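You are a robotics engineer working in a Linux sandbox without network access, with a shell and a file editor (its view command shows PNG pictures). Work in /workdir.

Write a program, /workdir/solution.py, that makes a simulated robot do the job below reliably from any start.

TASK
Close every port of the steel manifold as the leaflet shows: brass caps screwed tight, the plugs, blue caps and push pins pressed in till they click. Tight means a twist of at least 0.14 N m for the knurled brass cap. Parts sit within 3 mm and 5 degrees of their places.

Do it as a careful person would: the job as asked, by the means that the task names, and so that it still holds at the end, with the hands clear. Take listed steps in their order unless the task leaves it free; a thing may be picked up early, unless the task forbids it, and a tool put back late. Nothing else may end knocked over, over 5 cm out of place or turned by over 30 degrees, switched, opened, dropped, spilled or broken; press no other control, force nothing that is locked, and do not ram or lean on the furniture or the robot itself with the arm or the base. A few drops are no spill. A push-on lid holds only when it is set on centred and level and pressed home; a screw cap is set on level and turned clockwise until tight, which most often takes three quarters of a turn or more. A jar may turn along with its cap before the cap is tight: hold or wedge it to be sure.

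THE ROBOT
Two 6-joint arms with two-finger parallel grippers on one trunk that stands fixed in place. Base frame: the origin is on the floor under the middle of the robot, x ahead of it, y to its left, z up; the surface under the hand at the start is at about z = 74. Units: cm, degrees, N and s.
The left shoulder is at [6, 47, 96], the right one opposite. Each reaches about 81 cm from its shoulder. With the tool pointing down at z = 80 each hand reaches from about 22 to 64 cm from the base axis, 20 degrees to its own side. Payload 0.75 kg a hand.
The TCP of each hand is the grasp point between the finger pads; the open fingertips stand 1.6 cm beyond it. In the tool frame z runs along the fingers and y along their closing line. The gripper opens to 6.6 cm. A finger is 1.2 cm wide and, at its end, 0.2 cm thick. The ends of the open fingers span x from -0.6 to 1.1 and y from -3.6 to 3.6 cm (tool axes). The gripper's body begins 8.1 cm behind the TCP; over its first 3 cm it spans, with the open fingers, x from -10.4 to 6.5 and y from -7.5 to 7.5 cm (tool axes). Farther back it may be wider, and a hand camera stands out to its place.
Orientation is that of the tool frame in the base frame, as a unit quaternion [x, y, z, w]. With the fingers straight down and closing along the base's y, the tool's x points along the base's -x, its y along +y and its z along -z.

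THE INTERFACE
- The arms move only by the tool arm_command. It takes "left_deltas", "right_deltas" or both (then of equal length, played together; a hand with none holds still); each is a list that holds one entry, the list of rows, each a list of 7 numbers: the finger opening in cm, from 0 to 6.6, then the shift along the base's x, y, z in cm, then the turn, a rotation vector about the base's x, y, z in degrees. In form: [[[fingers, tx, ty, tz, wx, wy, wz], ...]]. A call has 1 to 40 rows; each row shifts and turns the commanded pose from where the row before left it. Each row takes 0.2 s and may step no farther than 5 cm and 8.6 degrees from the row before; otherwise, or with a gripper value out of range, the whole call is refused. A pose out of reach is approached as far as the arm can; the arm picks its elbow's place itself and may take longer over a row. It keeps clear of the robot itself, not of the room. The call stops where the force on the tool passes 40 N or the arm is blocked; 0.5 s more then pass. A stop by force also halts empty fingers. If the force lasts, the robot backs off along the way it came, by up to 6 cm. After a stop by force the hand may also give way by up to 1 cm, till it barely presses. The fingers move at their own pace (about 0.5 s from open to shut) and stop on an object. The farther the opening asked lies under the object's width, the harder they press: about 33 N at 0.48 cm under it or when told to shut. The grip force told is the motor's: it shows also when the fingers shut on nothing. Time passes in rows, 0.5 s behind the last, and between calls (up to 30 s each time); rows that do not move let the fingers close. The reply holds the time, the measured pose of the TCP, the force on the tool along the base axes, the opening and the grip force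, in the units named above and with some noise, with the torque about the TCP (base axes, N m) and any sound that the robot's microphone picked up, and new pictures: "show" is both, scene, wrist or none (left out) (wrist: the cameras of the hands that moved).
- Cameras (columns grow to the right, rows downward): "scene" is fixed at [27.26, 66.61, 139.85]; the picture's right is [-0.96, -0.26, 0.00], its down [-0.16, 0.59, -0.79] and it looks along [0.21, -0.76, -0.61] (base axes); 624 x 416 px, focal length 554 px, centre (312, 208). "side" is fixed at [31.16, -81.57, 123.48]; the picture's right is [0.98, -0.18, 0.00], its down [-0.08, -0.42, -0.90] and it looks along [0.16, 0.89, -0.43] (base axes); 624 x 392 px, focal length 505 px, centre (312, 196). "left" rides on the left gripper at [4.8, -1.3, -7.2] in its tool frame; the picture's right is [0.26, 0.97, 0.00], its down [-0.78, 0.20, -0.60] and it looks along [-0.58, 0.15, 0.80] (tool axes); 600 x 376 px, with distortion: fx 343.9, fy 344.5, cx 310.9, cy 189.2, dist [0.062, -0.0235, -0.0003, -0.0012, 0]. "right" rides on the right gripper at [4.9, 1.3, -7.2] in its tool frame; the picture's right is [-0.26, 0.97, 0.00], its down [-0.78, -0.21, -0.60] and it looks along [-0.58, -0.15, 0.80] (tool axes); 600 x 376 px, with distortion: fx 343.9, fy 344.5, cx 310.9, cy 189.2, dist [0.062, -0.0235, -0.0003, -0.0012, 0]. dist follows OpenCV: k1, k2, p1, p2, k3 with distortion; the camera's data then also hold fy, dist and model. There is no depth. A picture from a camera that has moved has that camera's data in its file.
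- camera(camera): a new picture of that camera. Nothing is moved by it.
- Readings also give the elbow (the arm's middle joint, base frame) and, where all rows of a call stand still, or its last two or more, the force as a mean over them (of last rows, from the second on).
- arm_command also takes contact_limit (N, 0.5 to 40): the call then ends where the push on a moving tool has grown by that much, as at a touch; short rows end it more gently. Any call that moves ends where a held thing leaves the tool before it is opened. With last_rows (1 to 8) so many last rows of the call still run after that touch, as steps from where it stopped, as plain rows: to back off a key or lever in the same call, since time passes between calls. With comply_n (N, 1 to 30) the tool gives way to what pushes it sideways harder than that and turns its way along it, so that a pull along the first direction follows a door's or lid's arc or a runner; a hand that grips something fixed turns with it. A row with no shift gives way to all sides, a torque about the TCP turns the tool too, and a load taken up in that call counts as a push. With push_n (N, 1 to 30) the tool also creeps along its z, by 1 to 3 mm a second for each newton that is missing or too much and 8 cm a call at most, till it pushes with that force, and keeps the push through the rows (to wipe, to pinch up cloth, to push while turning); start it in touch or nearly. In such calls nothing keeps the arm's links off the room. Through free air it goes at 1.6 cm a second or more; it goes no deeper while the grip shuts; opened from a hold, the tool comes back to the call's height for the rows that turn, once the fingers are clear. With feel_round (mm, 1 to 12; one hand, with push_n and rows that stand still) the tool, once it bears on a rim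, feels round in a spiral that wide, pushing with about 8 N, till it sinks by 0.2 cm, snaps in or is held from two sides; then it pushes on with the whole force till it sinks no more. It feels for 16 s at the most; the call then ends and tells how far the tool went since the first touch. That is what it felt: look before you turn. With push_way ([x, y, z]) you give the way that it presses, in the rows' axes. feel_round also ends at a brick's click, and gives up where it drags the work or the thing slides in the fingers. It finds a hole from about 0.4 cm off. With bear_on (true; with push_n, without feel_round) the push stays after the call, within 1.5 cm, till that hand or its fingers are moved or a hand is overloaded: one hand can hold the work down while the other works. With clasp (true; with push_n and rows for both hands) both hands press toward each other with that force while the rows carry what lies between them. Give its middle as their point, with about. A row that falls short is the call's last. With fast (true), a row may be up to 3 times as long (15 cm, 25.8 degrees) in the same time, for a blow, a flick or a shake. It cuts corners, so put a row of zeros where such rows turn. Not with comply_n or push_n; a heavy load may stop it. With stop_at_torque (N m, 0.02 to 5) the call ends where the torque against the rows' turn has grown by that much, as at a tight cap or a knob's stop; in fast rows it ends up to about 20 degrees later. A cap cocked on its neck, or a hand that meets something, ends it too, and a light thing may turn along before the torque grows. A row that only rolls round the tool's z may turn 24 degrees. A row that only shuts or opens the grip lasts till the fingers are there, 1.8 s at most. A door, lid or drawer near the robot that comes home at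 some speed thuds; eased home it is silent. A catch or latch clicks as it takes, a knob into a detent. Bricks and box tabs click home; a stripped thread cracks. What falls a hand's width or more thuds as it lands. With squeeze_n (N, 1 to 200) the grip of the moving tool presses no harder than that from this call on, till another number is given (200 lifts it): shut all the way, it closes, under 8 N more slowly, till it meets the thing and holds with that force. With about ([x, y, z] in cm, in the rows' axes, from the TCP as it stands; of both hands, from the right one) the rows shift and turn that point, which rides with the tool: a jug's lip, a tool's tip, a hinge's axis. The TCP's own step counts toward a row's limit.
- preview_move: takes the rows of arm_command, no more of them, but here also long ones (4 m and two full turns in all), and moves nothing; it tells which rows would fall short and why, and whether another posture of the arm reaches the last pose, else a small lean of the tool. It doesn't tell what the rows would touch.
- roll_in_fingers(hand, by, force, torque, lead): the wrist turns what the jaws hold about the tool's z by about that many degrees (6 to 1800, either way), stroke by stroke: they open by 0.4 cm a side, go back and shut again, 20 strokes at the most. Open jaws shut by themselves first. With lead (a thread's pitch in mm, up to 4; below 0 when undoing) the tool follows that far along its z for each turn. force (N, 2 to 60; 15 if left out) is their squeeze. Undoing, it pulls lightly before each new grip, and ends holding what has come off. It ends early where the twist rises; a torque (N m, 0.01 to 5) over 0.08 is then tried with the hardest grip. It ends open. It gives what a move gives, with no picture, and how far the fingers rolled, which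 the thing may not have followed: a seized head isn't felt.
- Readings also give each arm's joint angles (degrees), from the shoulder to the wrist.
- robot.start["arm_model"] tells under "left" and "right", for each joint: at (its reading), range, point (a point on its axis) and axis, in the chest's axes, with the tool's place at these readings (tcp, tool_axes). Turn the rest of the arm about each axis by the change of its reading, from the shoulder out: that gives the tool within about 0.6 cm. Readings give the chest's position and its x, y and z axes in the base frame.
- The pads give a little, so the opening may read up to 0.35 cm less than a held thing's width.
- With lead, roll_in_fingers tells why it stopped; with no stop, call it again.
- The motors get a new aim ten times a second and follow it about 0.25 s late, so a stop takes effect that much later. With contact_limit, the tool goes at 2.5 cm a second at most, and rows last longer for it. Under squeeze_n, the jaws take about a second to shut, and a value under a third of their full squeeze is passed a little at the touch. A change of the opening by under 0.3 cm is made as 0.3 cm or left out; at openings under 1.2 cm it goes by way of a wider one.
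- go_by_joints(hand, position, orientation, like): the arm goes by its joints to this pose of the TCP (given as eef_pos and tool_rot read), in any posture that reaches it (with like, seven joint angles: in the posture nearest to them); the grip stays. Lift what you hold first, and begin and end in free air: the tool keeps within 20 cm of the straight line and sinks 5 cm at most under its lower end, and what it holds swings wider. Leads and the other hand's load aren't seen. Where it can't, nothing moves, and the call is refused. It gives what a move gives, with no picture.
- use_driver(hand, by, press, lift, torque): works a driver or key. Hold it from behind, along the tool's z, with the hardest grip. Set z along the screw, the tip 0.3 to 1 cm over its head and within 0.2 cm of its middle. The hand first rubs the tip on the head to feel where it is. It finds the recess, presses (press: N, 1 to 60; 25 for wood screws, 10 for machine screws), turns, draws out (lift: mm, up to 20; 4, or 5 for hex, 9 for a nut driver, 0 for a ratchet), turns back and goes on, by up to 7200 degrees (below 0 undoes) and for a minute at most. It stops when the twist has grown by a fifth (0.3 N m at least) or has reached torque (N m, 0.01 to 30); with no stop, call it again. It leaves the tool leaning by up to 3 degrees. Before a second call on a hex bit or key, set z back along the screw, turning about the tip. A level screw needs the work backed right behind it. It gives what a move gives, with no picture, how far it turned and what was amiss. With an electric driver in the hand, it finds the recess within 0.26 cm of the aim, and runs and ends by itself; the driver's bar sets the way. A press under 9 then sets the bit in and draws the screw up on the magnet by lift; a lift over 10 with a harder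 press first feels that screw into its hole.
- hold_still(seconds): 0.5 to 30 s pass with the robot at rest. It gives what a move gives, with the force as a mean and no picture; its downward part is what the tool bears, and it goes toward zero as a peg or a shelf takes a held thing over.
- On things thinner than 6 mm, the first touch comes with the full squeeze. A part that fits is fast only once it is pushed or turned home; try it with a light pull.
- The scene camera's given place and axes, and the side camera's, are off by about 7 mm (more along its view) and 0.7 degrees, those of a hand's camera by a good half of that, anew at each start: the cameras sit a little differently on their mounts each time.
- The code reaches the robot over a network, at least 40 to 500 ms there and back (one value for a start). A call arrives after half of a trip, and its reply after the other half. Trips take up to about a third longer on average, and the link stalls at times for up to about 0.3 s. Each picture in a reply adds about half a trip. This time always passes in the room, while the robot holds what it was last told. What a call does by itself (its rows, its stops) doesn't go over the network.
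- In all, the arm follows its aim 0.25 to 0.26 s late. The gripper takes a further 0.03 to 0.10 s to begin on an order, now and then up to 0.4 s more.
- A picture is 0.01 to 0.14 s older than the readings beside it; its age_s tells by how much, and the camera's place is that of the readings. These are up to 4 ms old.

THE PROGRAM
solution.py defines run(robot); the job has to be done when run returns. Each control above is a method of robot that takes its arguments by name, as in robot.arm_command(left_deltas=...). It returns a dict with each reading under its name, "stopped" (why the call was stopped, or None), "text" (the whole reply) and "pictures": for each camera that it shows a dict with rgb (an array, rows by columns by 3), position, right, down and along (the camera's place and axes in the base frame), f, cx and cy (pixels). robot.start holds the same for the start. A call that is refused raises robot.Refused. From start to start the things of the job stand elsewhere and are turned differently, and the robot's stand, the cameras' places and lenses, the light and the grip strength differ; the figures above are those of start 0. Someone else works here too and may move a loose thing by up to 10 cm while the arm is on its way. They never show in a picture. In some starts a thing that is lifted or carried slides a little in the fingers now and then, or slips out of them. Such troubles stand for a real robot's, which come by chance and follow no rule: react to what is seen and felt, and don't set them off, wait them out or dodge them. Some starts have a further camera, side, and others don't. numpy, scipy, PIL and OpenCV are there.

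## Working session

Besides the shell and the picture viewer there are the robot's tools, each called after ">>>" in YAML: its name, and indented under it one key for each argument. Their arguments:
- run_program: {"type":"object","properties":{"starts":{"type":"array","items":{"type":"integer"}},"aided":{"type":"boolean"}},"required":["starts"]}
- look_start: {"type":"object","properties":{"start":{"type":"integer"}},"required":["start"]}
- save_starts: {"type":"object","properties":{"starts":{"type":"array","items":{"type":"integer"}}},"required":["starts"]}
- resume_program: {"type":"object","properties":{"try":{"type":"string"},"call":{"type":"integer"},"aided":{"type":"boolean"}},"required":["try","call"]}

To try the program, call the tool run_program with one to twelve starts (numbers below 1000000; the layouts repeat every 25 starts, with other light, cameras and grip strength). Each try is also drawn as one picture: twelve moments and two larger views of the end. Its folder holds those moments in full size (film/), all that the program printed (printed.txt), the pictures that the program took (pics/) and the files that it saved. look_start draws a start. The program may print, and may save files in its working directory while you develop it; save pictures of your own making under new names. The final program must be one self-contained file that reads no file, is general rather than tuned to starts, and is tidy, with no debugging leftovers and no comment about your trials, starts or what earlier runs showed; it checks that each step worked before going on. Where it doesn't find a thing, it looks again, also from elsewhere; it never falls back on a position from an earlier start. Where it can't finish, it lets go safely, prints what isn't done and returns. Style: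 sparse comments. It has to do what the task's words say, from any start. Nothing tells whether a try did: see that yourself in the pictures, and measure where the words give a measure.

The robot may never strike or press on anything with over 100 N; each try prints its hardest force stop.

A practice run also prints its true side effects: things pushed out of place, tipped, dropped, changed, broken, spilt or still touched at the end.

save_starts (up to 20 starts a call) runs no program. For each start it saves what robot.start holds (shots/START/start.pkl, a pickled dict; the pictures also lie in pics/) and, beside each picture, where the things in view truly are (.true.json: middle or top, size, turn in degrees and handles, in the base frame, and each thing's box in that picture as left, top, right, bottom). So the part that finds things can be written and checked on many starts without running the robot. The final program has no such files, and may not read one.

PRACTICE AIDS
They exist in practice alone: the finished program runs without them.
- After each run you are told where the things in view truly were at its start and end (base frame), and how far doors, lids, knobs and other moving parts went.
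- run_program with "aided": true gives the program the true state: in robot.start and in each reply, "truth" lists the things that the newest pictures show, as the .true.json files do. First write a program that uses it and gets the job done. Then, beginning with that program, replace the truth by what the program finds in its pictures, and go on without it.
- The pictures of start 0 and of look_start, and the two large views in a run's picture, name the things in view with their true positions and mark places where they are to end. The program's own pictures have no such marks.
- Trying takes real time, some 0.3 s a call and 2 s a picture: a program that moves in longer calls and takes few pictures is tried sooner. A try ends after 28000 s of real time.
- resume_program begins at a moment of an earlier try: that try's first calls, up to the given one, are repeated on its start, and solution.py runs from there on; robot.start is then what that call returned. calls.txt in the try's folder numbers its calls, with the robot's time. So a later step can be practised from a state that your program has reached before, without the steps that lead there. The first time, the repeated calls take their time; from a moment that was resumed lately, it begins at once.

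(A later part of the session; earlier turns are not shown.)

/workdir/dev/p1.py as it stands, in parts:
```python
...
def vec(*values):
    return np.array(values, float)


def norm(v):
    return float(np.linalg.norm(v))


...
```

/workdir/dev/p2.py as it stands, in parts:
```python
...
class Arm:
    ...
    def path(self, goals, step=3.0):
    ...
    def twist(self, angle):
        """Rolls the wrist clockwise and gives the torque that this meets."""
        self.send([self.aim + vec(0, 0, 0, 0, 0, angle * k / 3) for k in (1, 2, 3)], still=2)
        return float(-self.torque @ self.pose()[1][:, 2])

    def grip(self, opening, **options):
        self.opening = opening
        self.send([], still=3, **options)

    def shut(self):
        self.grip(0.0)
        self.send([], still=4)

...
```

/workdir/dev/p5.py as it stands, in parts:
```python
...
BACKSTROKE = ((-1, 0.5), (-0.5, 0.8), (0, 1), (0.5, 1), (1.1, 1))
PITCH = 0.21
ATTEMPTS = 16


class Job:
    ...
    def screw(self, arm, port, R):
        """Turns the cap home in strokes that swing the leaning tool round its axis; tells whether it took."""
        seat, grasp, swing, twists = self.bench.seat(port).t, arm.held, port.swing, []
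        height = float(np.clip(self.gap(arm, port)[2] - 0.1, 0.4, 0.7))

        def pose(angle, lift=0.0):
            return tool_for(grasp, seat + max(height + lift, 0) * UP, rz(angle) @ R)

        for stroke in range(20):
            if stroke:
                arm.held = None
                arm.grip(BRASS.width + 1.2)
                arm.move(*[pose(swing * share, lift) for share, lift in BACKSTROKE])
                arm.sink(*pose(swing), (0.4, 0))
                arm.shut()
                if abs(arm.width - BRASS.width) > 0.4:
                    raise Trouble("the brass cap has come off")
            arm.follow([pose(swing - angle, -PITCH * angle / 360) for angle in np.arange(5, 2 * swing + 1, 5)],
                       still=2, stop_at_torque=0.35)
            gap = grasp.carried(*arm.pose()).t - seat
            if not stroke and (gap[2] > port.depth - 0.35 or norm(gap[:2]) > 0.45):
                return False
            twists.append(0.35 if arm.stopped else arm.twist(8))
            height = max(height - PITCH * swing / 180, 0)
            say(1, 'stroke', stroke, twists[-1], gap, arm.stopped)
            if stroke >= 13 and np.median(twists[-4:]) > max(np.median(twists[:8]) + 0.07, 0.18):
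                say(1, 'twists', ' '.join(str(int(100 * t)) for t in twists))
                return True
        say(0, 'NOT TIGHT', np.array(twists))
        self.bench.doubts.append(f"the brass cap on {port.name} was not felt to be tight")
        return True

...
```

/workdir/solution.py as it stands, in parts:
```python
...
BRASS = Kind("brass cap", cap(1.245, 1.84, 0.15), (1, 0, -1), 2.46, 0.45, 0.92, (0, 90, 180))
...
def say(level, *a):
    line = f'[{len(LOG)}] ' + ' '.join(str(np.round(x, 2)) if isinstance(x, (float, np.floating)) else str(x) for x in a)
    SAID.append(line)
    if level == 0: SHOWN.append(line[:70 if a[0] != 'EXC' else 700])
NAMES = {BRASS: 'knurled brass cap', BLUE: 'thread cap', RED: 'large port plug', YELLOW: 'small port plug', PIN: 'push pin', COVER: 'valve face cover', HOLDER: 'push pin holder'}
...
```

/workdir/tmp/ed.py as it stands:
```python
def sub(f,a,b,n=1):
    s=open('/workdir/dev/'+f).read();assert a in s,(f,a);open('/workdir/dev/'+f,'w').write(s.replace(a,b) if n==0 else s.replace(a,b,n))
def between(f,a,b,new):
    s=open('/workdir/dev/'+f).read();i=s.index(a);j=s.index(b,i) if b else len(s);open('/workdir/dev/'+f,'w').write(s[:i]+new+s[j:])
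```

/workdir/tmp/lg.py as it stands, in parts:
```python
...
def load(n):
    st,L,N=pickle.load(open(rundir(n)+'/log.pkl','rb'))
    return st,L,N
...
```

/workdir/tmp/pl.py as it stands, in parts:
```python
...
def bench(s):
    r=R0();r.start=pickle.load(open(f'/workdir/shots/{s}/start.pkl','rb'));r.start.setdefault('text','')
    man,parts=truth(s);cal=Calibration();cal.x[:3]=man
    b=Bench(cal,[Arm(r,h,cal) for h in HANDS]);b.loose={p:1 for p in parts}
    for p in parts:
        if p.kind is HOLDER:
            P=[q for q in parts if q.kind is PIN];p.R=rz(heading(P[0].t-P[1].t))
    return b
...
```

>>> run_program:
  starts: [310,269,231,239]
  aided: true

```text
start 310: the program ran to its end; ended at 2779 s after 1431 calls; force stops 0; side effects: none; picture: runs/036_start310/film.png
truly, at the start (base frame, cm): valve face cover middle [52.9, 11.8, 74.7], turned -54.0 degrees; large port plug middle [68.8, -27.3, 75.3], turned -66.0 degrees; large port plug middle [61.7, -27.8, 75.3], turned -75.0 degrees; small port plug middle [69.2, -16.5, 75.3], turned -123.0 degrees; small port plug middle [64.0, -37.8, 75.3], turned -91.0 degrees; small port plug middle [55.2, -42.3, 75.3], turned -58.0 degrees; thread cap middle [37.7, -24.6, 74.8], turned -61.0 degrees; thread cap middle [47.2, -31.2, 74.8], turned -60.0 degrees; knurled brass cap middle [38.5, -1.5, 74.9], turned -114.0 degrees; knurled brass cap middle [55.3, 21.1, 74.9], turned -112.0 degrees; push pin middle [65.1, 19.2, 76.2], turned -72.0 degrees; push pin middle [66.5, 15.0, 76.2], turned -72.0 degrees; red tape gun middle [46.1, 87.4, 76.9], turned 10.0 degrees
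truly, at the end (base frame, cm): valve face cover middle [58.6, -9.0, 79.2], turned -90.0 degrees; large port plug middle [58.6, -18.9, 78.7], turned -25.0 degrees; large port plug middle [58.7, 0.8, 78.7], turned -27.0 degrees; small port plug middle [52.4, -12.6, 78.7], turned -27.0 degrees; small port plug middle [52.4, -9.0, 78.7], turned -57.0 degrees; small port plug middle [52.4, -5.4, 78.7], turned -18.0 degrees; thread cap middle [58.7, -3.1, 80.2], turned -152.0 degrees; thread cap middle [58.6, -15.1, 80.2], turned -30.0 degrees; knurled brass cap middle [52.5, 0.6, 80.2], turned -73.0 degrees; knurled brass cap middle [52.4, -18.6, 80.2], turned -123.0 degrees; push pin middle [58.6, -11.3, 79.6], turned -108.0 degrees; push pin middle [58.6, -6.9, 79.6], turned -37.0 degrees
Trying again, as p.
Trying again, as p.
Trying again, as p.
Trying again, as p.
Trying again, as p.
Trying again, as p.
Trying again, as p.
Trying again, as p.
Trying again, as p.
Trying again, as the right arm was stopped: stopped in row 4 (right hand): the held thing left the tool; the commanded pose is now the measured one.
Trying again, as p.
Trying again, as p.
Trying again, as p.
Every port is closed.
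[625] found 0.96 [35.  6. 76.] 0
[713] found 0.96 [43.  2. 76.] 0
[1103] missed T [0.18 0.01 0.91]
[1124] again T [-0.09 -0.26 -0.18]
[1139] found 0.87 [ 59. -19.  78.] 0
calls 1431 cpu 103

start 269: the program ran to its end; ended at 2134 s after 1236 calls; force stops 0; side effects: none; picture: runs/036_start269/film.png
truly, at the start (base frame, cm): valve face cover middle [54.9, 18.9, 74.7], turned -113.0 degrees; large port plug middle [70.5, -19.6, 75.3], turned -54.0 degrees; large port plug middle [62.6, -19.7, 75.3], turned -54.0 degrees; small port plug middle [51.1, -18.9, 75.3], turned -58.0 degrees; small port plug middle [55.9, -25.2, 75.3], turned -61.0 degrees; small port plug middle [56.7, -32.6, 75.3], turned -87.0 degrees; thread cap middle [39.9, -17.5, 74.8], turned -82.0 degrees; thread cap middle [45.4, -22.6, 74.8], turned -58.0 degrees; knurled brass cap middle [37.3, 13.3, 74.9], turned -83.0 degrees; knurled brass cap middle [48.2, 28.9, 74.9], turned -70.0 degrees; push pin middle [66.6, 21.3, 76.2], turned -91.0 degrees; push pin middle [66.5, 16.9, 76.2], turned -91.0 degrees; steel manifold middle [55.7, 1.0, 77.3], turned -90.0 degrees
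truly, at the end (base frame, cm): valve face cover middle [58.7, 1.0, 79.2], turned -90.0 degrees; large port plug middle [58.7, -8.8, 78.7], turned 16.0 degrees; large port plug middle [58.7, 10.8, 78.7], turned -16.0 degrees; small port plug middle [52.5, -2.6, 78.7], turned -41.0 degrees; small port plug middle [52.5, 1.0, 78.7], turned -19.0 degrees; small port plug middle [52.5, 4.6, 78.7], turned -71.0 degrees; thread cap middle [58.7, 7.0, 80.2], turned -57.0 degrees; thread cap middle [58.7, -5.0, 80.2], turned -137.0 degrees; knurled brass cap middle [52.5, -8.6, 80.2], turned -71.0 degrees; knurled brass cap middle [52.5, 10.6, 80.2], turned -91.0 degrees; push pin middle [58.7, -1.2, 79.5], turned 145.0 degrees; push pin middle [58.7, 3.2, 79.6], turned -116.0 degrees
Trying again, as p.
Trying again, as p.
Trying again, as p.
Trying again, as p.
Trying again, as p.
Trying again, as p.
Trying again, as p.
Trying again, as p.
Trying again, as p.
Trying again, as the red plug is no longer where it was.
Trying again, as p.
Trying again, as p.
Trying again, as p.
Every port is closed.
[513] found 0.97 [37.  6. 76.] 0
[595] found 0.94 [39. -4. 76.] 0
[973] found 0.91 [29. -1. 74.] 0
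calls 1236 cpu 95

start 231: the program ran to its end; ended at 2194 s after 1278 calls; force stops 0; side effects: none; picture: runs/036_start231/film.png
truly, at the start (base frame, cm): valve face cover middle [55.3, 21.2, 74.7], turned -72.0 degrees; large port plug middle [65.5, -16.4, 75.3], turned -98.0 degrees; large port plug middle [67.8, -25.0, 75.3], turned -96.0 degrees; small port plug middle [49.6, -16.8, 75.3], turned -96.0 degrees; small port plug middle [57.3, -19.3, 75.3], turned -113.0 degrees; small port plug middle [68.1, -29.9, 75.3], turned -58.0 degrees; thread cap middle [37.0, -7.9, 74.8], turned -92.0 degrees; thread cap middle [36.2, -15.5, 74.8], turned -94.0 degrees; knurled brass cap middle [38.3, 15.3, 74.9], turned -55.0 degrees; knurled brass cap middle [39.9, 26.2, 74.9], turned -55.0 degrees; push pin middle [64.2, 21.3, 76.2], turned -94.0 degrees; push pin middle [64.0, 16.9, 76.2], turned -94.0 degrees; steel manifold middle [55.7, 1.0, 77.3], turned -90.0 degrees; push pin holder middle [64.1, 19.1, 75.3], turned -94.0 degrees
truly, at the end (base frame, cm): valve face cover middle [58.7, 1.0, 79.2], turned -90.0 degrees; large port plug middle [58.7, -8.8, 78.7], turned -84.0 degrees; large port plug middle [58.7, 10.8, 78.7], turned -51.0 degrees; small port plug middle [52.5, -2.6, 78.7], turned -78.0 degrees; small port plug middle [52.5, 1.0, 78.7], turned -81.0 degrees; small port plug middle [52.5, 4.6, 78.7], turned 34.0 degrees; thread cap middle [58.7, 7.0, 80.2], turned -79.0 degrees; thread cap middle [58.7, -5.0, 80.2], turned 4.0 degrees; knurled brass cap middle [52.5, 10.6, 80.2], turned -3.0 degrees; knurled brass cap middle [52.5, -8.6, 80.2], turned -52.0 degrees; push pin middle [58.7, -1.2, 79.6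], turned 144.0 degrees; push pin middle [58.7, 3.2, 79.6], turned -143.0 degrees
Trying again, as p.
Trying again, as p.
Trying again, as p.
Trying again, as p.
Trying again, as p.
Trying again, as p.
Trying again, as p.
Trying again, as p.
Trying again, as p.
Trying again, as p.
Trying again, as p.
Trying again, as the left arm has no room for the yellow plug.
Trying again, as p.
Every port is closed.
[544] found 0.96 [37.  8. 76.] 0
[625] found 0.91 [37.  0. 76.] 0
[1142] again L [0.02 0.14 0.09]
calls 1278 cpu 85

start 239: the program ran to its end; ended at 2284 s after 1218 calls; force stops 0; side effects: none; picture: runs/036_start239/film.png
truly, at the start (base frame, cm): valve face cover middle [52.4, 25.2, 74.7], turned -103.0 degrees; large port plug middle [62.5, -20.0, 75.3], turned -101.0 degrees; large port plug middle [64.1, -30.3, 75.3], turned -99.0 degrees; small port plug middle [52.8, -21.4, 75.3], turned -94.0 degrees; small port plug middle [60.9, -14.4, 75.3], turned -72.0 degrees; small port plug middle [54.8, -27.6, 75.3], turned -83.0 degrees; thread cap middle [41.0, -6.4, 74.8], turned -55.0 degrees; thread cap middle [41.0, -22.4, 74.8], turned -63.0 degrees; knurled brass cap middle [46.0, 13.6, 74.9], turned -58.0 degrees; knurled brass cap middle [55.1, 32.3, 74.9], turned -106.0 degrees; push pin middle [66.9, 28.4, 76.2], turned -84.0 degrees; push pin middle [67.3, 24.0, 76.2], turned -84.0 degrees; steel manifold middle [55.7, 1.0, 77.3], turned -90.0 degrees; push pin holder middle [67.1, 26.2, 75.3], turned -84.0 degrees
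truly, at the end (base frame, cm): valve face cover middle [58.7, 1.0, 79.2], turned -90.0 degrees; large port plug middle [58.7, -8.8, 78.7], turned -86.0 degrees; large port plug middle [58.7, 10.8, 78.7], turned -48.0 degrees; small port plug middle [52.5, 1.0, 78.7], turned -12.0 degrees; small port plug middle [52.5, 4.6, 78.7], turned -8.0 degrees; small port plug middle [52.5, -2.6, 78.7], turned -59.0 degrees; thread cap middle [58.7, 7.0, 80.2], turned -45.0 degrees; thread cap middle [58.7, -5.0, 80.2], turned 6.0 degrees; knurled brass cap middle [52.5, -8.6, 80.2], turned -49.0 degrees; knurled brass cap middle [52.5, 10.6, 80.2], turned -90.0 degrees; push pin middle [58.7, 3.2, 79.6], turned -109.0 degrees; push pin middle [58.7, -1.2, 79.6], turned 117.0 degrees
Trying again, as p.
Trying again, as p.
Trying again, as p.
Trying again, as p.
Trying again, as p.
Trying again, as p.
Trying again, as p.
Trying again, as p.
Trying again, as p.
Trying again, as p.
Trying again, as p.
Trying again, as p.
Every port is closed.
[518] found 0.96 [37. 10. 76.] 0
[597] found 0.94 [43.  2. 76.] 0
[1110] missed L [-0.02 -0.28  1.09]
[1196] missed B [0.02 0.02 0.74]
calls 1218 cpu 76
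```

```bash
cd /workdir; W=130 tmp/sd 36_310 1094 1185 "entry|lower|press|missed|again|TROUB|PLAN|SEAT|found|gripp"; echo; W=130 tmp/sd 36_231 1125 1200 "entry|lower|press|missed|again|TROUB|PLAN|SEAT|found|gripp"; grep -n "heard" runs/036_start310/calls.txt | tail -3
```

```text
[1098] entry [0.12 -0.1 1.1]
[1099] lower 0.82 [0.25 -0.11 1.03] 
[1100] lower 0.55 [0.26 -0.07 0.99] 
[1101] press 2 [0.24 -0.06 0.98] None
[1102] press 5 [0.23 -0.06 0.98] None
[1103] press 8 [0.18 0.01 0.91] None
[1103] missed T [0.18 0.01 0.91]
[1110] entry [-0.25 -0.1 1.12]
[1111] lower 0.82 [-0.07 0.01 0.95] 
[1112] lower 0.55 [0.06 0.07 0.7] 
[1113] lower 0.28 [0.01 0.01 0.55] 
[1114] lower 0.0 [-0.05 -0.13 0.47] 
[1115] press 2 [-0.08 -0.15 0.45] None
[1116] press 5 [-0.08 -0.16 0.44] None
[1117] press 8 [-0.08 -0.17 0.42] None
[1118] press 8 [-0.05 -0.16 0.34] None
[1119] press 11 [-0.04 -0.17 0.34] None
[1120] press 14 [-0.06 -0.21 0.22] None
[1121] press 17 [-0.08 -0.25 0.06] None
[1122] press 20 [-0.08 -0.25 -0.07] None
[1123] press 23 [-0.07 -0.25 -0.1] None
[1124] press 26 [-0.09 -0.26 -0.18] None
[1124] again T [-0.09 -0.26 -0.18]
[1128] TROUBLE the right arm was stopped: stopped in row 4 (right hand): the held thing left the tool; the commande
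[1139] found 0.87 [59. -19. 78.] 0
[1139] PLAN red plug 1.16 right 16.0 0.0 [58.66 -19. 77.89] (array([35. , -8. , 74.04]), 0.0)
[1150] gripped 1.39 off [0.04 0. 0.02] [0.05 -0.05 0.16]
[1168] PLAN red plug 1.43 right 16.0 0.0 [35.07 -8.03 74.04] None
[1181] gripped 1.39 off [-0.01 -0. -0.01] [0.04 -0.14 0.15]

[1131] entry [-0.03 -0.17 1.09]
[1132] lower 0.82 [0.1 -0.23 1.15] 
[1133] press 2 [-0.12 0.18 0.95] None
[1134] press 5 [-0.05 0.16 0.6] None
[1135] press 8 [-0.02 0.11 0.31] None
[1136] press 8 [-0. 0.09 0.26] None
[1137] press 11 [0.01 0.11 0.25] None
[1138] press 14 [0.02 0.12 0.24] None
[1139] press 17 [0.02 0.12 0.22] None
[1140] press 20 [0.01 0.12 0.14] None
[1141] press 23 [0.01 0.13 0.12] None
[1142] press 26 [0.02 0.14 0.09] None
[1142] again L [0.02 0.14 0.09]
[1145] TROUBLE the left arm has no room for the yellow plug
[1161] PLAN yellow plug 2.22 left 24.0 0.0 [33. 3.87 74.1] None
[1174] gripped 1.06 off [-0.02 0. -0.04] [-0.08 -0.21 -0.19]
[1187] entry [0. -0. 0.99]
[1188] lower 0.82 [0.04 -0. 0.96] 
[1189] lower 0.55 [0.03 -0.03 0.6] 
[1190] lower 0.28 [0.03 -0.02 0.6] 
[1191] press 2 [0.03 -0.02 0.52] None
[1192] press 5 [0.06 -0.03 0.44] None
[1193] press 8 [0.04 -0.04 0.36] None
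[1194] press 8 [0.04 -0.04 0.34] None
[1195] press 11 [0.01 0.01 -0.05] heard: snap None
[1200] SEATED L 37 0.88 [0.02 -0.01 -0.03] TRUE-me [-0.02 0.01 0.05] z[77.4, 80.0] yaw -81.0 tilt 0
[1200] PLAN yellow plug 1.93 right 24.0 0.0 [49.52 -16.78 74.09] None
```

```bash
cd /workdir; grep -h "twists" runs/034*/said.txt runs/036*/said.txt | cut -d' ' -f3-; grep -h "SEATED M" runs/034*/said.txt | grep -o "z\[.*" | sort | uniq -c | sort -rn | head -20 | awk '{print $2,$3,$NF}' | sort | uniq -c; tmp/sd 34_225 70 175 stroke
```

```text
17 11 8 14 12 10 9 14 10 18 30 27 27 32
20 25 33 21 22 10 21 25 22 24 32 31 36 35
10 11 11 11 14 11 14 12 13 13 35 39 38 42
11 10 13 11 17 22 12 12 14 11 34 34 46 38
14 11 18 18 12 15 8 10 10 10 27 31 38 37
22 30 27 24 27 23 21 28 24 25 38 36 28 42
17 17 19 8 16 11 16 14 13 14 36 33 34 30
33 19 21 23 18 24 12 19 20 19 35 34 42 46
16 13 10 13 13 13 13 12 13 14 34 32 23 29
14 16 15 14 13 12 14 17 19 9 22 31 31 35
16 13 17 16 14 19 11 12 15 17 20 24 25 27
18 20 16 15 14 12 11 17 16 12 30 29 28 27
20 14 17 16 14 13 17 11 11 17 13 38 32 36
16 14 14 13 14 15 13 9 15 20 37 39 37 39
37 30 39 37 37 39 39 35 40 35 45 53 42 46
13 6 15 13 7 5 12 10 12 11 31 27 28 32
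15 12 15 21 13 14 19 14 19 15 26 40 33 39
10 17 11 9 11 16 7 11 15 16 30 25 24 25
9 8 11 13 14 15 10 11 13 5 13 35 29 38
15 20 20 22 22 20 21 19 20 30 40 33 38 38
14 17 13 17 12 14 12 18 13 16 11 27 33 29
11 14 13 12 15 9 15 12 14 13 26 35 33 36
30 30 31 33 36 28 28 26 27 37 31 37 37 33 37 38
16 9 2 11 11 9 10 9 7 7 24 28 29 34
     14 z[79.3, 81.1] 0
[83] stroke 0 0.18 [0.03 -0.04 0.55] [-13.68 9.68 4.2] None
[91] stroke 1 0.11 [-0.01 -0.06 0.27] [-11.27 7.4 -0.99] None
[99] stroke 2 0.08 [0.03 -0.17 0.39] [-2.4 0.53 2.39] None
[107] stroke 3 0.14 [0.02 -0.12 0.23] [-13.69 9.48 -0.14] None
[115] stroke 4 0.12 [-0.01 0.08 0.14] [-12.1 8.76 2.49] None
[123] stroke 5 0.11 [-0.01 -0.17 0.18] [2.1 -3.04 0.43] None
[131] stroke 6 0.09 [0. -0.06 0.08] [-3.95 2.05 1.65] None
[139] stroke 7 0.15 [0.01 -0.09 0.] [4.47 -4.49 3.49] None
[147] stroke 8 0.11 [0.03 -0.19 -0.01] [-13.49 9.49 0.45] None
[155] stroke 9 0.18 [-0. 0.01 -0.06] [-6.56 4.46 2.26] None
[163] stroke 10 0.3 [0.01 -0.05 -0.13] [-7.21 3.67 2.28] None
[171] stroke 11 0.27 [0.02 -0.12 0.07] [-11.39 6.52 2.02] None
```

```bash
cd /workdir; grep -l "twists 16 13 17 16 14 19\|twists 30 30 31 33\|twists 37 30 39" runs/03[46]*/said.txt; cat > tmp/q.py <<'E'
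import sys;sys.path.insert(0,'/workdir/tmp')
from lg import *
from scipy.spatial.transform import Rotation as Ro
run,name=sys.argv[1:3]
st,L,_=load(run)
for i,(n,tag,kw,r,_) in enumerate(L):
    if tag=='fit '+name and 'stop_at_torque' in kw:
        h='left' if 'left_deltas' in kw else 'right';o=[]
        for j in(i-1,i,i+1,i+2):
            r=L[j][3];z=Ro.from_quat(r[h+'_tool_rot']).as_matrix()[:,2];T=r.get('truth') or []
            T=T.get('things',[]) if isinstance(T,dict) else T
            c=[t for t in T if 'brass' in t['name'] and abs(t['centre'][0]-52.5)<1 and t['centre'][2]>79 and (t['centre'][1]>r[h+'_eef_pos'][1]-4)*(t['centre'][1]<r[h+'_eef_pos'][1]+4)]
            o.append(f"{-np.dot(r[h+'_torque'],z):5.2f} q6 {r[h+'_joint angles'][-1]:6.1f} "+(f"y{c[0]['yaw']:5.0f}" if c else ''))
        print(i+1,' | '.join(o),L[i][3][h+'_gripper_force'],L[i][3][h+'_grip_width'])
E
for r in $(grep -l "twists 16 13 17 16 14 19" runs/03[46]*/said.txt); do s=$(echo $r | sed -E 's/runs.0([0-9]+)_start([0-9]+).*/\1_\2/'); grep -c . $r; grep twists $r; python3 tmp/q.py $s M1; python3 tmp/q.py $s M2; done; ls dev/e*.py; head -20 dev/e8.py
```

```text
runs/034_start244/said.txt
runs/034_start260/said.txt
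runs/036_start310/said.txt
440
[291] twists 16 13 17 16 14 19 11 12 15 17 20 24 25 27
[434] twists 18 20 16 15 14 12 11 17 16 12 30 29 28 27
186 -0.11 q6   46.3 y  -39 |  0.11 q6  -48.8 y -127 |  0.17 q6  -56.9 y -135 |  0.02 q6  -57.3 y -135 28.1 2.4
194  0.05 q6   46.2 y -136 |  0.10 q6  -48.7 y  134 |  0.14 q6  -56.5 y  127 |  0.08 q6  -57.1 y  127 27.9 2.38
202  0.02 q6   46.1 y  126 |  0.14 q6  -49.2 y   37 |  0.18 q6  -56.6 y   29 |  0.05 q6  -57.1 y   29 27.6 2.4
210  0.09 q6   46.1 y   28 |  0.16 q6  -49.0 y  -61 |  0.16 q6  -57.1 y  -69 |  0.10 q6  -57.1 y  -69 27.5 2.4
218  0.09 q6   46.1 y  -69 |  0.15 q6  -49.0 y -159 |  0.14 q6  -56.8 y -167 |  0.06 q6  -57.4 y -167 27.9 2.38
226 -0.11 q6   46.3 y -168 |  0.08 q6  -49.4 y  103 |  0.20 q6  -57.2 y   95 |  0.05 q6  -57.2 y   95 28.3 2.38
234  0.03 q6   45.9 y   93 |  0.13 q6  -48.9 y    2 |  0.11 q6  -56.7 y   -6 |  0.11 q6  -57.3 y   -6 28.2 2.38
242  0.06 q6   46.3 y   -7 |  0.12 q6  -49.2 y  -96 |  0.13 q6  -57.2 y -103 |  0.03 q6  -57.2 y -103 28.0 2.4
250  0.06 q6   46.1 y -104 |  0.13 q6  -48.7 y  167 |  0.16 q6  -57.0 y  159 |  0.01 q6  -57.6 y  159 28.2 2.38
258  0.08 q6   46.1 y  158 |  0.15 q6  -48.8 y   69 |  0.17 q6  -56.5 y   61 |  0.06 q6  -56.9 y   61 28.4 2.4
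266  0.09 q6   45.9 y   59 |  0.21 q6  -48.7 y  -25 |  0.21 q6  -57.1 y  -26 | -0.00 q6  -57.1 y  -26 28.6 2.4
274  0.11 q6   46.1 y  -26 |  0.31 q6  -48.9 y  -34 |  0.25 q6  -56.9 y  -34 |  0.09 q6  -57.4 y  -34 27.7 2.4
282  0.11 q6   46.0 y  -34 |  0.32 q6  -49.1 y  -34 |  0.26 q6  -57.0 y  -34 |  0.09 q6  -57.1 y  -34 27.7 2.4
290  0.10 q6   46.0 y  -34 |  0.33 q6  -48.7 y  -36 |  0.29 q6  -56.8 y  -36 |  0.23 q6  -56.8 y  -36 28.2 2.4
329 -0.09 q6  -52.0 y -160 |  0.05 q6   52.9 y  110 |  0.19 q6   60.6 y  103 | -0.02 q6   60.6 y  103 28.3 2.4
337  0.07 q6  -52.0 y  102 |  0.05 q6   52.9 y   13 |  0.20 q6   60.4 y    6 | -0.00 q6   60.4 y    6 27.6 2.4
345  0.07 q6  -51.7 y    5 |  0.01 q6   52.6 y  -84 |  0.17 q6   60.3 y  -91 |  0.15 q6   60.6 y  -91 28.0 2.38
353  0.08 q6  -51.8 y  -92 |  0.04 q6   53.1 y  179 |  0.15 q6   60.6 y  172 | -0.04 q6   60.6 y  172 27.9 2.38
361 -0.06 q6  -52.4 y  169 |  0.04 q6   52.7 y   79 |  0.14 q6   60.2 y   71 | -0.03 q6   60.2 y   71 28.3 2.4
369  0.05 q6  -52.1 y   71 | -0.01 q6   53.0 y  -19 |  0.13 q6   60.9 y  -25 |  0.01 q6   60.9 y  -25 28.4 2.4
377  0.08 q6  -52.2 y  -27 | -0.01 q6   52.9 y -117 |  0.12 q6   60.5 y -124 | -0.01 q6   60.5 y -124 28.0 2.36
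385  0.07 q6  -51.9 y -125 |  0.04 q6   53.1 y  146 |  0.17 q6   60.9 y  138 | -0.01 q6   60.9 y  138 27.9 2.38
393  0.05 q6  -51.7 y  138 |  0.04 q6   52.8 y   49 |  0.17 q6   60.9 y   41 |  0.00 q6   60.9 y   41 28.9 2.4
401 -0.04 q6  -51.5 y   41 |  0.04 q6   53.0 y  -49 |  0.12 q6   60.7 y  -56 |  0.07 q6   61.0 y  -56 28.3 2.38
409  0.02 q6  -52.1 y  -56 |  0.17 q6   52.9 y -145 |  0.31 q6   60.4 y -149 | -0.01 q6   60.4 y -148 28.0 2.38
417 -0.01 q6  -52.2 y -148 |  0.14 q6   52.3 y -160 |  0.29 q6   60.3 y -160 | -0.02 q6   60.3 y -160 28.2 2.4
425  0.08 q6  -52.2 y -160 |  0.14 q6   52.7 y -160 |  0.28 q6   60.8 y -160 | -0.01 q6   60.8 y -160 28.4 2.4
433  0.07 q6  -52.3 y -160 |  0.15 q6   52.7 y -160 |  0.27 q6   60.7 y -160 |  0.17 q6   60.7 y -160 28.2 2.4
dev/e1.py
dev/e2.py
dev/e3.py
dev/e4.py
dev/e5.py
dev/e6.py
dev/e7.py
dev/e8.py
def main(robot):
    cal = Calibration()
    arms = {hand: Arm(robot, hand, cal) for hand in HANDS}
    survey_manifold(robot, arms, cal, ('left',))
    arm = arms['left']
    t, M = cal.manifold()
    spot = vec(-3.2, 9.6, 2.0)
    held = pick(arm, Part(BRASS, (48.2, 23, 74)), 15, 200)
    way = arm.chain.way_to(t + M @ spot)
    p, R = hover(arm, held, spot, way + 50)
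    t, M = cal.manifold()
    TAG[0] = 'screw'
    def state(tag):
        arm.look()
        tr = truth_of(arm.reply, NAMES[BRASS], t + M @ spot)
        say(tag, rel(arm, held, spot), 'F', arm.force.round(0), 'T', arm.torque, tr and (tr[0], tr[1], tr[2]), extra(arm.reply) + extra(LOG[-2][3]))
    for h in (.4, .8, 1.2):
        arm.move((p - h * UP, R), step=.5, still=2)
        state(h)
        if rel(arm, held, spot)[2] > -h + .25: break
```

```bash
cd /workdir; cat > dev/x7.py <<'E'

LAST = 30
_screw = Job.screw
def screw(self, arm, port, R):
    if not _screw(self, arm, port, R): return False
    seat, grasp, swing = self.bench.seat(port).t, arm.grasp, port.swing
    def yaw():
        T = arm.reply.get('truth') or []
        T = T.get('things', []) if isinstance(T, dict) else T
        return min((t for t in T if 'brass' in t['name']), key=lambda t: norm(vec(*t['centre']) - seat))['yaw']
    def series(n, a): return ' '.join(str(int(100 * arm.twist(a))) for _ in range(n))
    SHOWN.append(f"{port.name} F{arm.reply[arm.hand + '_gripper_force']} held+ {series(5, 3)} y{yaw()}")
    arm.grip(3.7)
    SHOWN.append(f"  free+ {series(4, 3)} free- {series(5, -6)}")
    arm.twist(-6); arm.twist(3); arm.shut()
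    SHOWN.append(f"  held+ {series(8, 3)} y{yaw()}")
    arm.grip(3.7); arm.twist(-6); arm.shut(); o = []
    for k in range(8): o.append(f'{int(100 * arm.twist(-3))}({yaw():.0f})')
    SHOWN.append('  undo ' + ' '.join(o))
    if port.name == 'M2': raise RuntimeError('end')
    return True
Job.screw = screw
_say = say if 'say' in globals() else None
E
dev/mk p1.py p2.py p3.py p4.py p5.py x7.py; sed -i "s/if level == 0: SHOWN.append/if level == 0 and a[0] != 'EXC': SHOWN.append/" solution.py; sed -i 's/^    print("Not done: .*/    pass/' solution.py
```

```text
(no output)
```

>>> run_program:
  starts: [244,260]
  aided: true

```text
start 244: the program ran to its end; ended at 914 s after 462 calls; force stops 0; side effects: none; picture: runs/037_start244/film.png
truly, at the start (base frame, cm): valve face cover middle [54.9, 18.9, 74.7], turned -113.0 degrees; large port plug middle [70.5, -19.6, 75.3], turned -54.0 degrees; large port plug middle [62.6, -19.7, 75.3], turned -54.0 degrees; small port plug middle [51.1, -18.9, 75.3], turned -58.0 degrees; small port plug middle [55.9, -25.2, 75.3], turned -61.0 degrees; small port plug middle [56.7, -32.6, 75.3], turned -87.0 degrees; thread cap middle [39.9, -17.5, 74.8], turned -82.0 degrees; thread cap middle [45.4, -22.6, 74.8], turned -58.0 degrees; knurled brass cap middle [37.3, 13.3, 74.9], turned -83.0 degrees; knurled brass cap middle [48.2, 28.9, 74.9], turned -70.0 degrees; push pin middle [66.6, 21.3, 76.2], turned -91.0 degrees; push pin middle [66.5, 16.9, 76.2], turned -91.0 degrees; steel manifold middle [55.7, 1.0, 77.3], turned -90.0 degrees
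truly, at the end (base frame, cm): valve face cover middle [54.9, 18.9, 74.7], turned -113.0 degrees; large port plug middle [70.5, -19.6, 75.3], turned -54.0 degrees; large port plug middle [62.6, -19.7, 75.3], turned -54.0 degrees; small port plug middle [51.1, -18.9, 75.3], turned -58.0 degrees; small port plug middle [55.9, -25.2, 75.3], turned -61.0 degrees; small port plug middle [56.7, -32.6, 75.3], turned -87.0 degrees; thread cap middle [39.9, -17.5, 74.8], turned -82.0 degrees; thread cap middle [45.4, -22.6, 74.8], turned -58.0 degrees; knurled brass cap middle [52.5, 10.6, 80.2], turned -28.0 degrees; knurled brass cap middle [52.5, -8.6, 80.2], turned -81.0 degrees; push pin middle [66.6, 21.3, 76.2], turned -91.0 degrees; push pin middle [66.5, 16.9, 76.2], turned -91.0 degrees
Trying again, as the brass cap is no longer where it was.
Stopped: end
M1 F27.9 held+ 28 29 25 29 30 y-28.0
  free+ 6 10 8 9 free- -13 -12 -12 -9 -9
  held+ 28 29 32 32 27 25 32 33 y-28.0
  undo -32(-27) -33(-27) -34(-27) -28(-27) -32(-27) -35(-27) -32(-27) -34(-27)
[283] found 0.89 [32. -3. 74.] 0
M2 F28.1 held+ 24 28 28 37 32 y-81.0
  free+ 9 6 4 6 free- -6 -11 -8 -2 -5
  held+ 31 29 29 33 38 34 28 21 y-81.0
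  undo -15(-81) -17(-81) -22(-81) -25(-81) -24(-81) -23(-81) -20(-81) -20(-81)
calls 462 cpu 21

start 260: the program ran to its end; ended at 915 s after 448 calls; force stops 1, the hardest at 40 N; side effects: none; picture: runs/037_start260/film.png
truly, at the start (base frame, cm): valve face cover middle [52.9, 11.8, 74.7], turned -54.0 degrees; large port plug middle [68.8, -27.3, 75.3], turned -66.0 degrees; large port plug middle [61.6, -27.8, 75.3], turned -75.0 degrees; small port plug middle [69.2, -16.6, 75.3], turned -123.0 degrees; small port plug middle [64.0, -37.8, 75.3], turned -91.0 degrees; small port plug middle [55.2, -42.3, 75.3], turned -58.0 degrees; thread cap middle [37.7, -24.6, 74.8], turned -61.0 degrees; thread cap middle [47.2, -31.2, 74.8], turned -60.0 degrees; knurled brass cap middle [38.5, -1.5, 74.9], turned -114.0 degrees; knurled brass cap middle [55.3, 21.1, 74.9], turned -112.0 degrees; push pin middle [65.1, 19.1, 76.2], turned -72.0 degrees; push pin middle [66.5, 15.0, 76.2], turned -72.0 degrees; steel manifold middle [55.7, -9.0, 77.3], turned -90.0 degrees; push pin holder middle [65.8, 17.1, 75.3], turned -72.0 degrees
truly, at the end (base frame, cm): valve face cover middle [52.9, 11.8, 74.7], turned -54.0 degrees; large port plug middle [68.8, -27.3, 75.3], turned -66.0 degrees; large port plug middle [61.6, -27.8, 75.3], turned -75.0 degrees; small port plug middle [69.2, -16.6, 75.3], turned -123.0 degrees; small port plug middle [64.0, -37.8, 75.3], turned -91.0 degrees; small port plug middle [55.2, -42.3, 75.3], turned -58.0 degrees; thread cap middle [37.7, -24.6, 74.8], turned -61.0 degrees; thread cap middle [47.2, -31.2, 74.8], turned -60.0 degrees; knurled brass cap middle [52.5, -18.6, 80.2], turned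 -98.0 degrees; knurled brass cap middle [52.5, 0.6, 80.2], turned -85.0 degrees; push pin middle [65.1, 19.1, 76.2], turned -72.0 degrees; push pin middle [66.5, 15.0, 76.2], turned -72.0 degrees
Trying again, as the brass cap is no longer where it was.
Stopped: end
[71] found 0.91 [44.  6. 74.] 0
[102] again M1 [ 0.01 -0.1   0.95]
M1 F32.9 held+ 47 43 40 42 41 y-85.0
  free+ 13 12 8 10 free- -12 -11 -9 -16 -7
  held+ 25 45 48 48 34 40 55 44 y-85.0
  undo -6(-85) -10(-84) -24(-84) -34(-84) -9(-85) -20(-84) -20(-85) 9(-85)
M2 F32.8 held+ 34 51 53 55 39 y-104.0
  free+ 10 2 7 7 free- -10 -15 -11 -3 -8
  held+ 22 27 32 43 45 42 41 45 y-104.0
  undo -11(-104) -12(-104) -17(-104) -15(-104) -27(-103) -33(-101) -48(-100) -53(-98)
calls 448 cpu 20
```

```bash
cd /workdir; python3 - <<'E'
import sys;sys.path.insert(0,'/workdir/tmp')
from lg import *
st,L,_=load('37_260')
for i,l in enumerate(L):
    if l[3].get('stopped'):print(i+1,l[1],l[3]['stopped'][:110],list(l[2]))
E
W=150 tmp/sd 37_260 84 140 "entry|lower|press|missed|again|TROUB|PLAN|SEAT|found|gripp|stroke"
```

```text
264 fit M1 stopped in row 4 (left hand): the force on the tool passed its limit at 40 N (the readings are from after the  ['left_deltas']
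[84] gripped 2.4 off [-0.01 -0. 0.15] [-0.12 0.04 -0.23]
[97] entry [-0.03 -0.12 1.2]
[98] lower 0.85 [0.03 0.03 0.61] 
[99] lower 0.5 [0.01 0.04 0.66] 
[100] press 2 [-0. 0.02 0.82] None
[101] press 5 [-0.01 0.04 0.61] None
[102] again M1 [0.01 -0.1 0.95]
[115] entry [0.02 0.06 1.22]
[116] lower 0.85 [0.01 0.02 0.75] 
[117] lower 0.5 [0.06 -0.04 0.62] 
[118] press 2 [0.05 -0.04 0.62] None
[119] press 5 [0.05 -0.05 0.61] None
[121] stroke 0 0.36 [-0.01 -0.12 0.53] None
[129] stroke 1 0.29 [-0.06 -0.06 0.04] None
[137] stroke 2 0.28 [0.01 -0.03 0.33] None
```

```bash
cd /workdir/tmp; cat > e.py <<'E'
from ed import *
sub('p5.py','''        seat, grasp, swing, twists = self.bench.seat(port).t, arm.held, port.swing, []
''','''        seat, grasp, swing, twists, frictions = self.bench.seat(port).t, arm.held, port.swing, [], []
''')
sub('p5.py','''                arm.grip(BRASS.width + 1.2)
''','''                arm.grip(BRASS.width + 1.2)
                if stroke > 6:
                    frictions.append(arm.twist(3))
''')
sub('p5.py','''            if stroke >= 13 and np.median(twists[-4:]) > max(np.median(twists[:8]) + 0.07, 0.18):
                say(1, 'twists', ' '.join(str(int(100 * t)) for t in twists))
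                return True
''','''            if stroke >= 13 and np.median(twists[-4:]) > np.median(twists[:8]) + 0.07:
                tightness = np.median(twists[-4:]) - np.median(frictions)
                say(1, 'twists', ' '.join(str(int(100 * t)) for t in twists), np.array(frictions))
                if tightness >= TIGHT:
                    print(f"The brass cap on {port.name} holds against {tightness:.2f} N m.")
                    return True
''')
sub('p5.py','''PITCH = 0.21
''','''PITCH = 0.21
TIGHT = 0.15
''')
E
python3 e.py; cd ..; dev/final; sed -n '/^# -* the job/,/def find_manifold/p' solution.py | head -24; grep -n "#" solution.py | grep -v "# ----" ; sed -n '/def screw/,/def seated/p' solution.py; sed -n 1,22p solution.py; cp solution.py tmp/final1.py
```

```text
undefined set()
1838 lines; long: []
# ---------------------------------------------------------------- the job

# For the left arm, mirrored for the right: (place from the manifold's middle, tilt, swing).
CALIBRATION_POSES = (((-12, 8, 15), 0, 0), ((-8, 4, 13), 15, 0), ((-6, 2, 10), 15, 20), ((-3, 3, 7), 22, 0),
                     ((-4, 10, 8), 32, -10), ((-3, 3, 6), 40, -15))
# For the left arm, mirrored for the right: (place, heading, tilt).
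SURVEY_POSES = (((44, 32, 100), -5, -10), ((50, 20, 99), -35, -5), ((28, 18, 100), -25, -5), ((26, 7, 100), -15, -5),
                ((26, 34, 100), -10, -5))
SURVEY_SHIFTS = ((0, 0, 0), (6, -5, -3), (1, 7, 2))
PARKED = (32, 40, 100)
# Aims round a port: away from the shoulder, and sideways.
SEARCH = ((0, 0), (-0.2, 0), (0.2, 0), (0, 0.2), (0, -0.2), (-0.45, 0), (0.45, 0))
# The open fingers' way back round a cap: (share of the swing, lift).
BACKSTROKE = ((-1, 0.5), (-0.5, 0.8), (0, 1), (0.5, 1), (1.1, 1))
PITCH = 0.21
TIGHT = 0.15
ATTEMPTS = 16


class Job:
    def __init__(self, robot):
        self.robot = robot
        self.calibration = Calibration()
        self.arms = [Arm(robot, hand, self.calibration) for hand in HANDS]
106:# The manifold's frame: origin in the middle of its top, x toward the leaflet.
567:    # Per arm: joint offsets, sag, base shift and turn, tool shift and turn, what is left over.
1067:        # Always by the same end, so that it is never turned round.
1363:# For the left arm, mirrored for the right: (place from the manifold's middle, tilt, swing).
1366:# For the left arm, mirrored for the right: (place, heading, tilt).
1371:# Aims round a port: away from the shoulder, and sideways.
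1373:# The open fingers' way back round a cap: (share of the swing, lift).
    def screw(self, arm, port, R):
        """Turns the cap home in strokes that swing the leaning tool round its axis; tells whether it took."""
        seat, grasp, swing, twists, frictions = self.bench.seat(port).t, arm.held, port.swing, [], []
        height = float(np.clip(self.gap(arm, port)[2] - 0.1, 0.4, 0.7))

        def pose(angle, lift=0.0):
            return tool_for(grasp, seat + max(height + lift, 0) * UP, rz(angle) @ R)

        for stroke in range(20):
            if stroke:
                arm.held = None
                arm.grip(BRASS.width + 1.2)
                if stroke > 6:
                    frictions.append(arm.twist(3))
                arm.move(*[pose(swing * share, lift) for share, lift in BACKSTROKE])
                arm.sink(*pose(swing), (0.4, 0))
                arm.shut()
                if abs(arm.width - BRASS.width) > 0.4:
                    raise Trouble("the brass cap has come off")
            arm.follow([pose(swing - angle, -PITCH * angle / 360) for angle in np.arange(5, 2 * swing + 1, 5)],
                       still=2, stop_at_torque=0.35)
            gap = grasp.carried(*arm.pose()).t - seat
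            if not stroke and (gap[2] > port.depth - 0.35 or norm(gap[:2]) > 0.45):
                return False
            twists.append(0.35 if arm.stopped else arm.twist(8))
            height = max(height - PITCH * swing / 180, 0)
            if stroke >= 13 and np.median(twists[-4:]) > np.median(twists[:8]) + 0.07:
                tightness = np.median(twists[-4:]) - np.median(frictions)
                if tightness >= TIGHT:
                    print(f"The brass cap on {port.name} holds against {tightness:.2f} N m.")
                    return True
        self.bench.doubts.append(f"the brass cap on {port.name} was not felt to be tight")
        return True

    def seated(self, arm, port):
"""Closes every port of the steel manifold, in the order of its leaflet.

Units are cm, degrees and N. The hand cameras are tied to the fingers by the fingers' outline
and to the room by the manifold's edges; a Kalman filter learns from these how far each arm
truly is from its readings.
"""
from contextlib import suppress
from copy import copy
from functools import lru_cache, partial
from itertools import product

import cv2
import numpy as np
from scipy.spatial import ConvexHull
from scipy.spatial.transform import Rotation

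UP = np.array([0.0, 0.0, 1.0])
HANDS = ("left", "right")


class Trouble(Exception):
    """A step did not work."""
```

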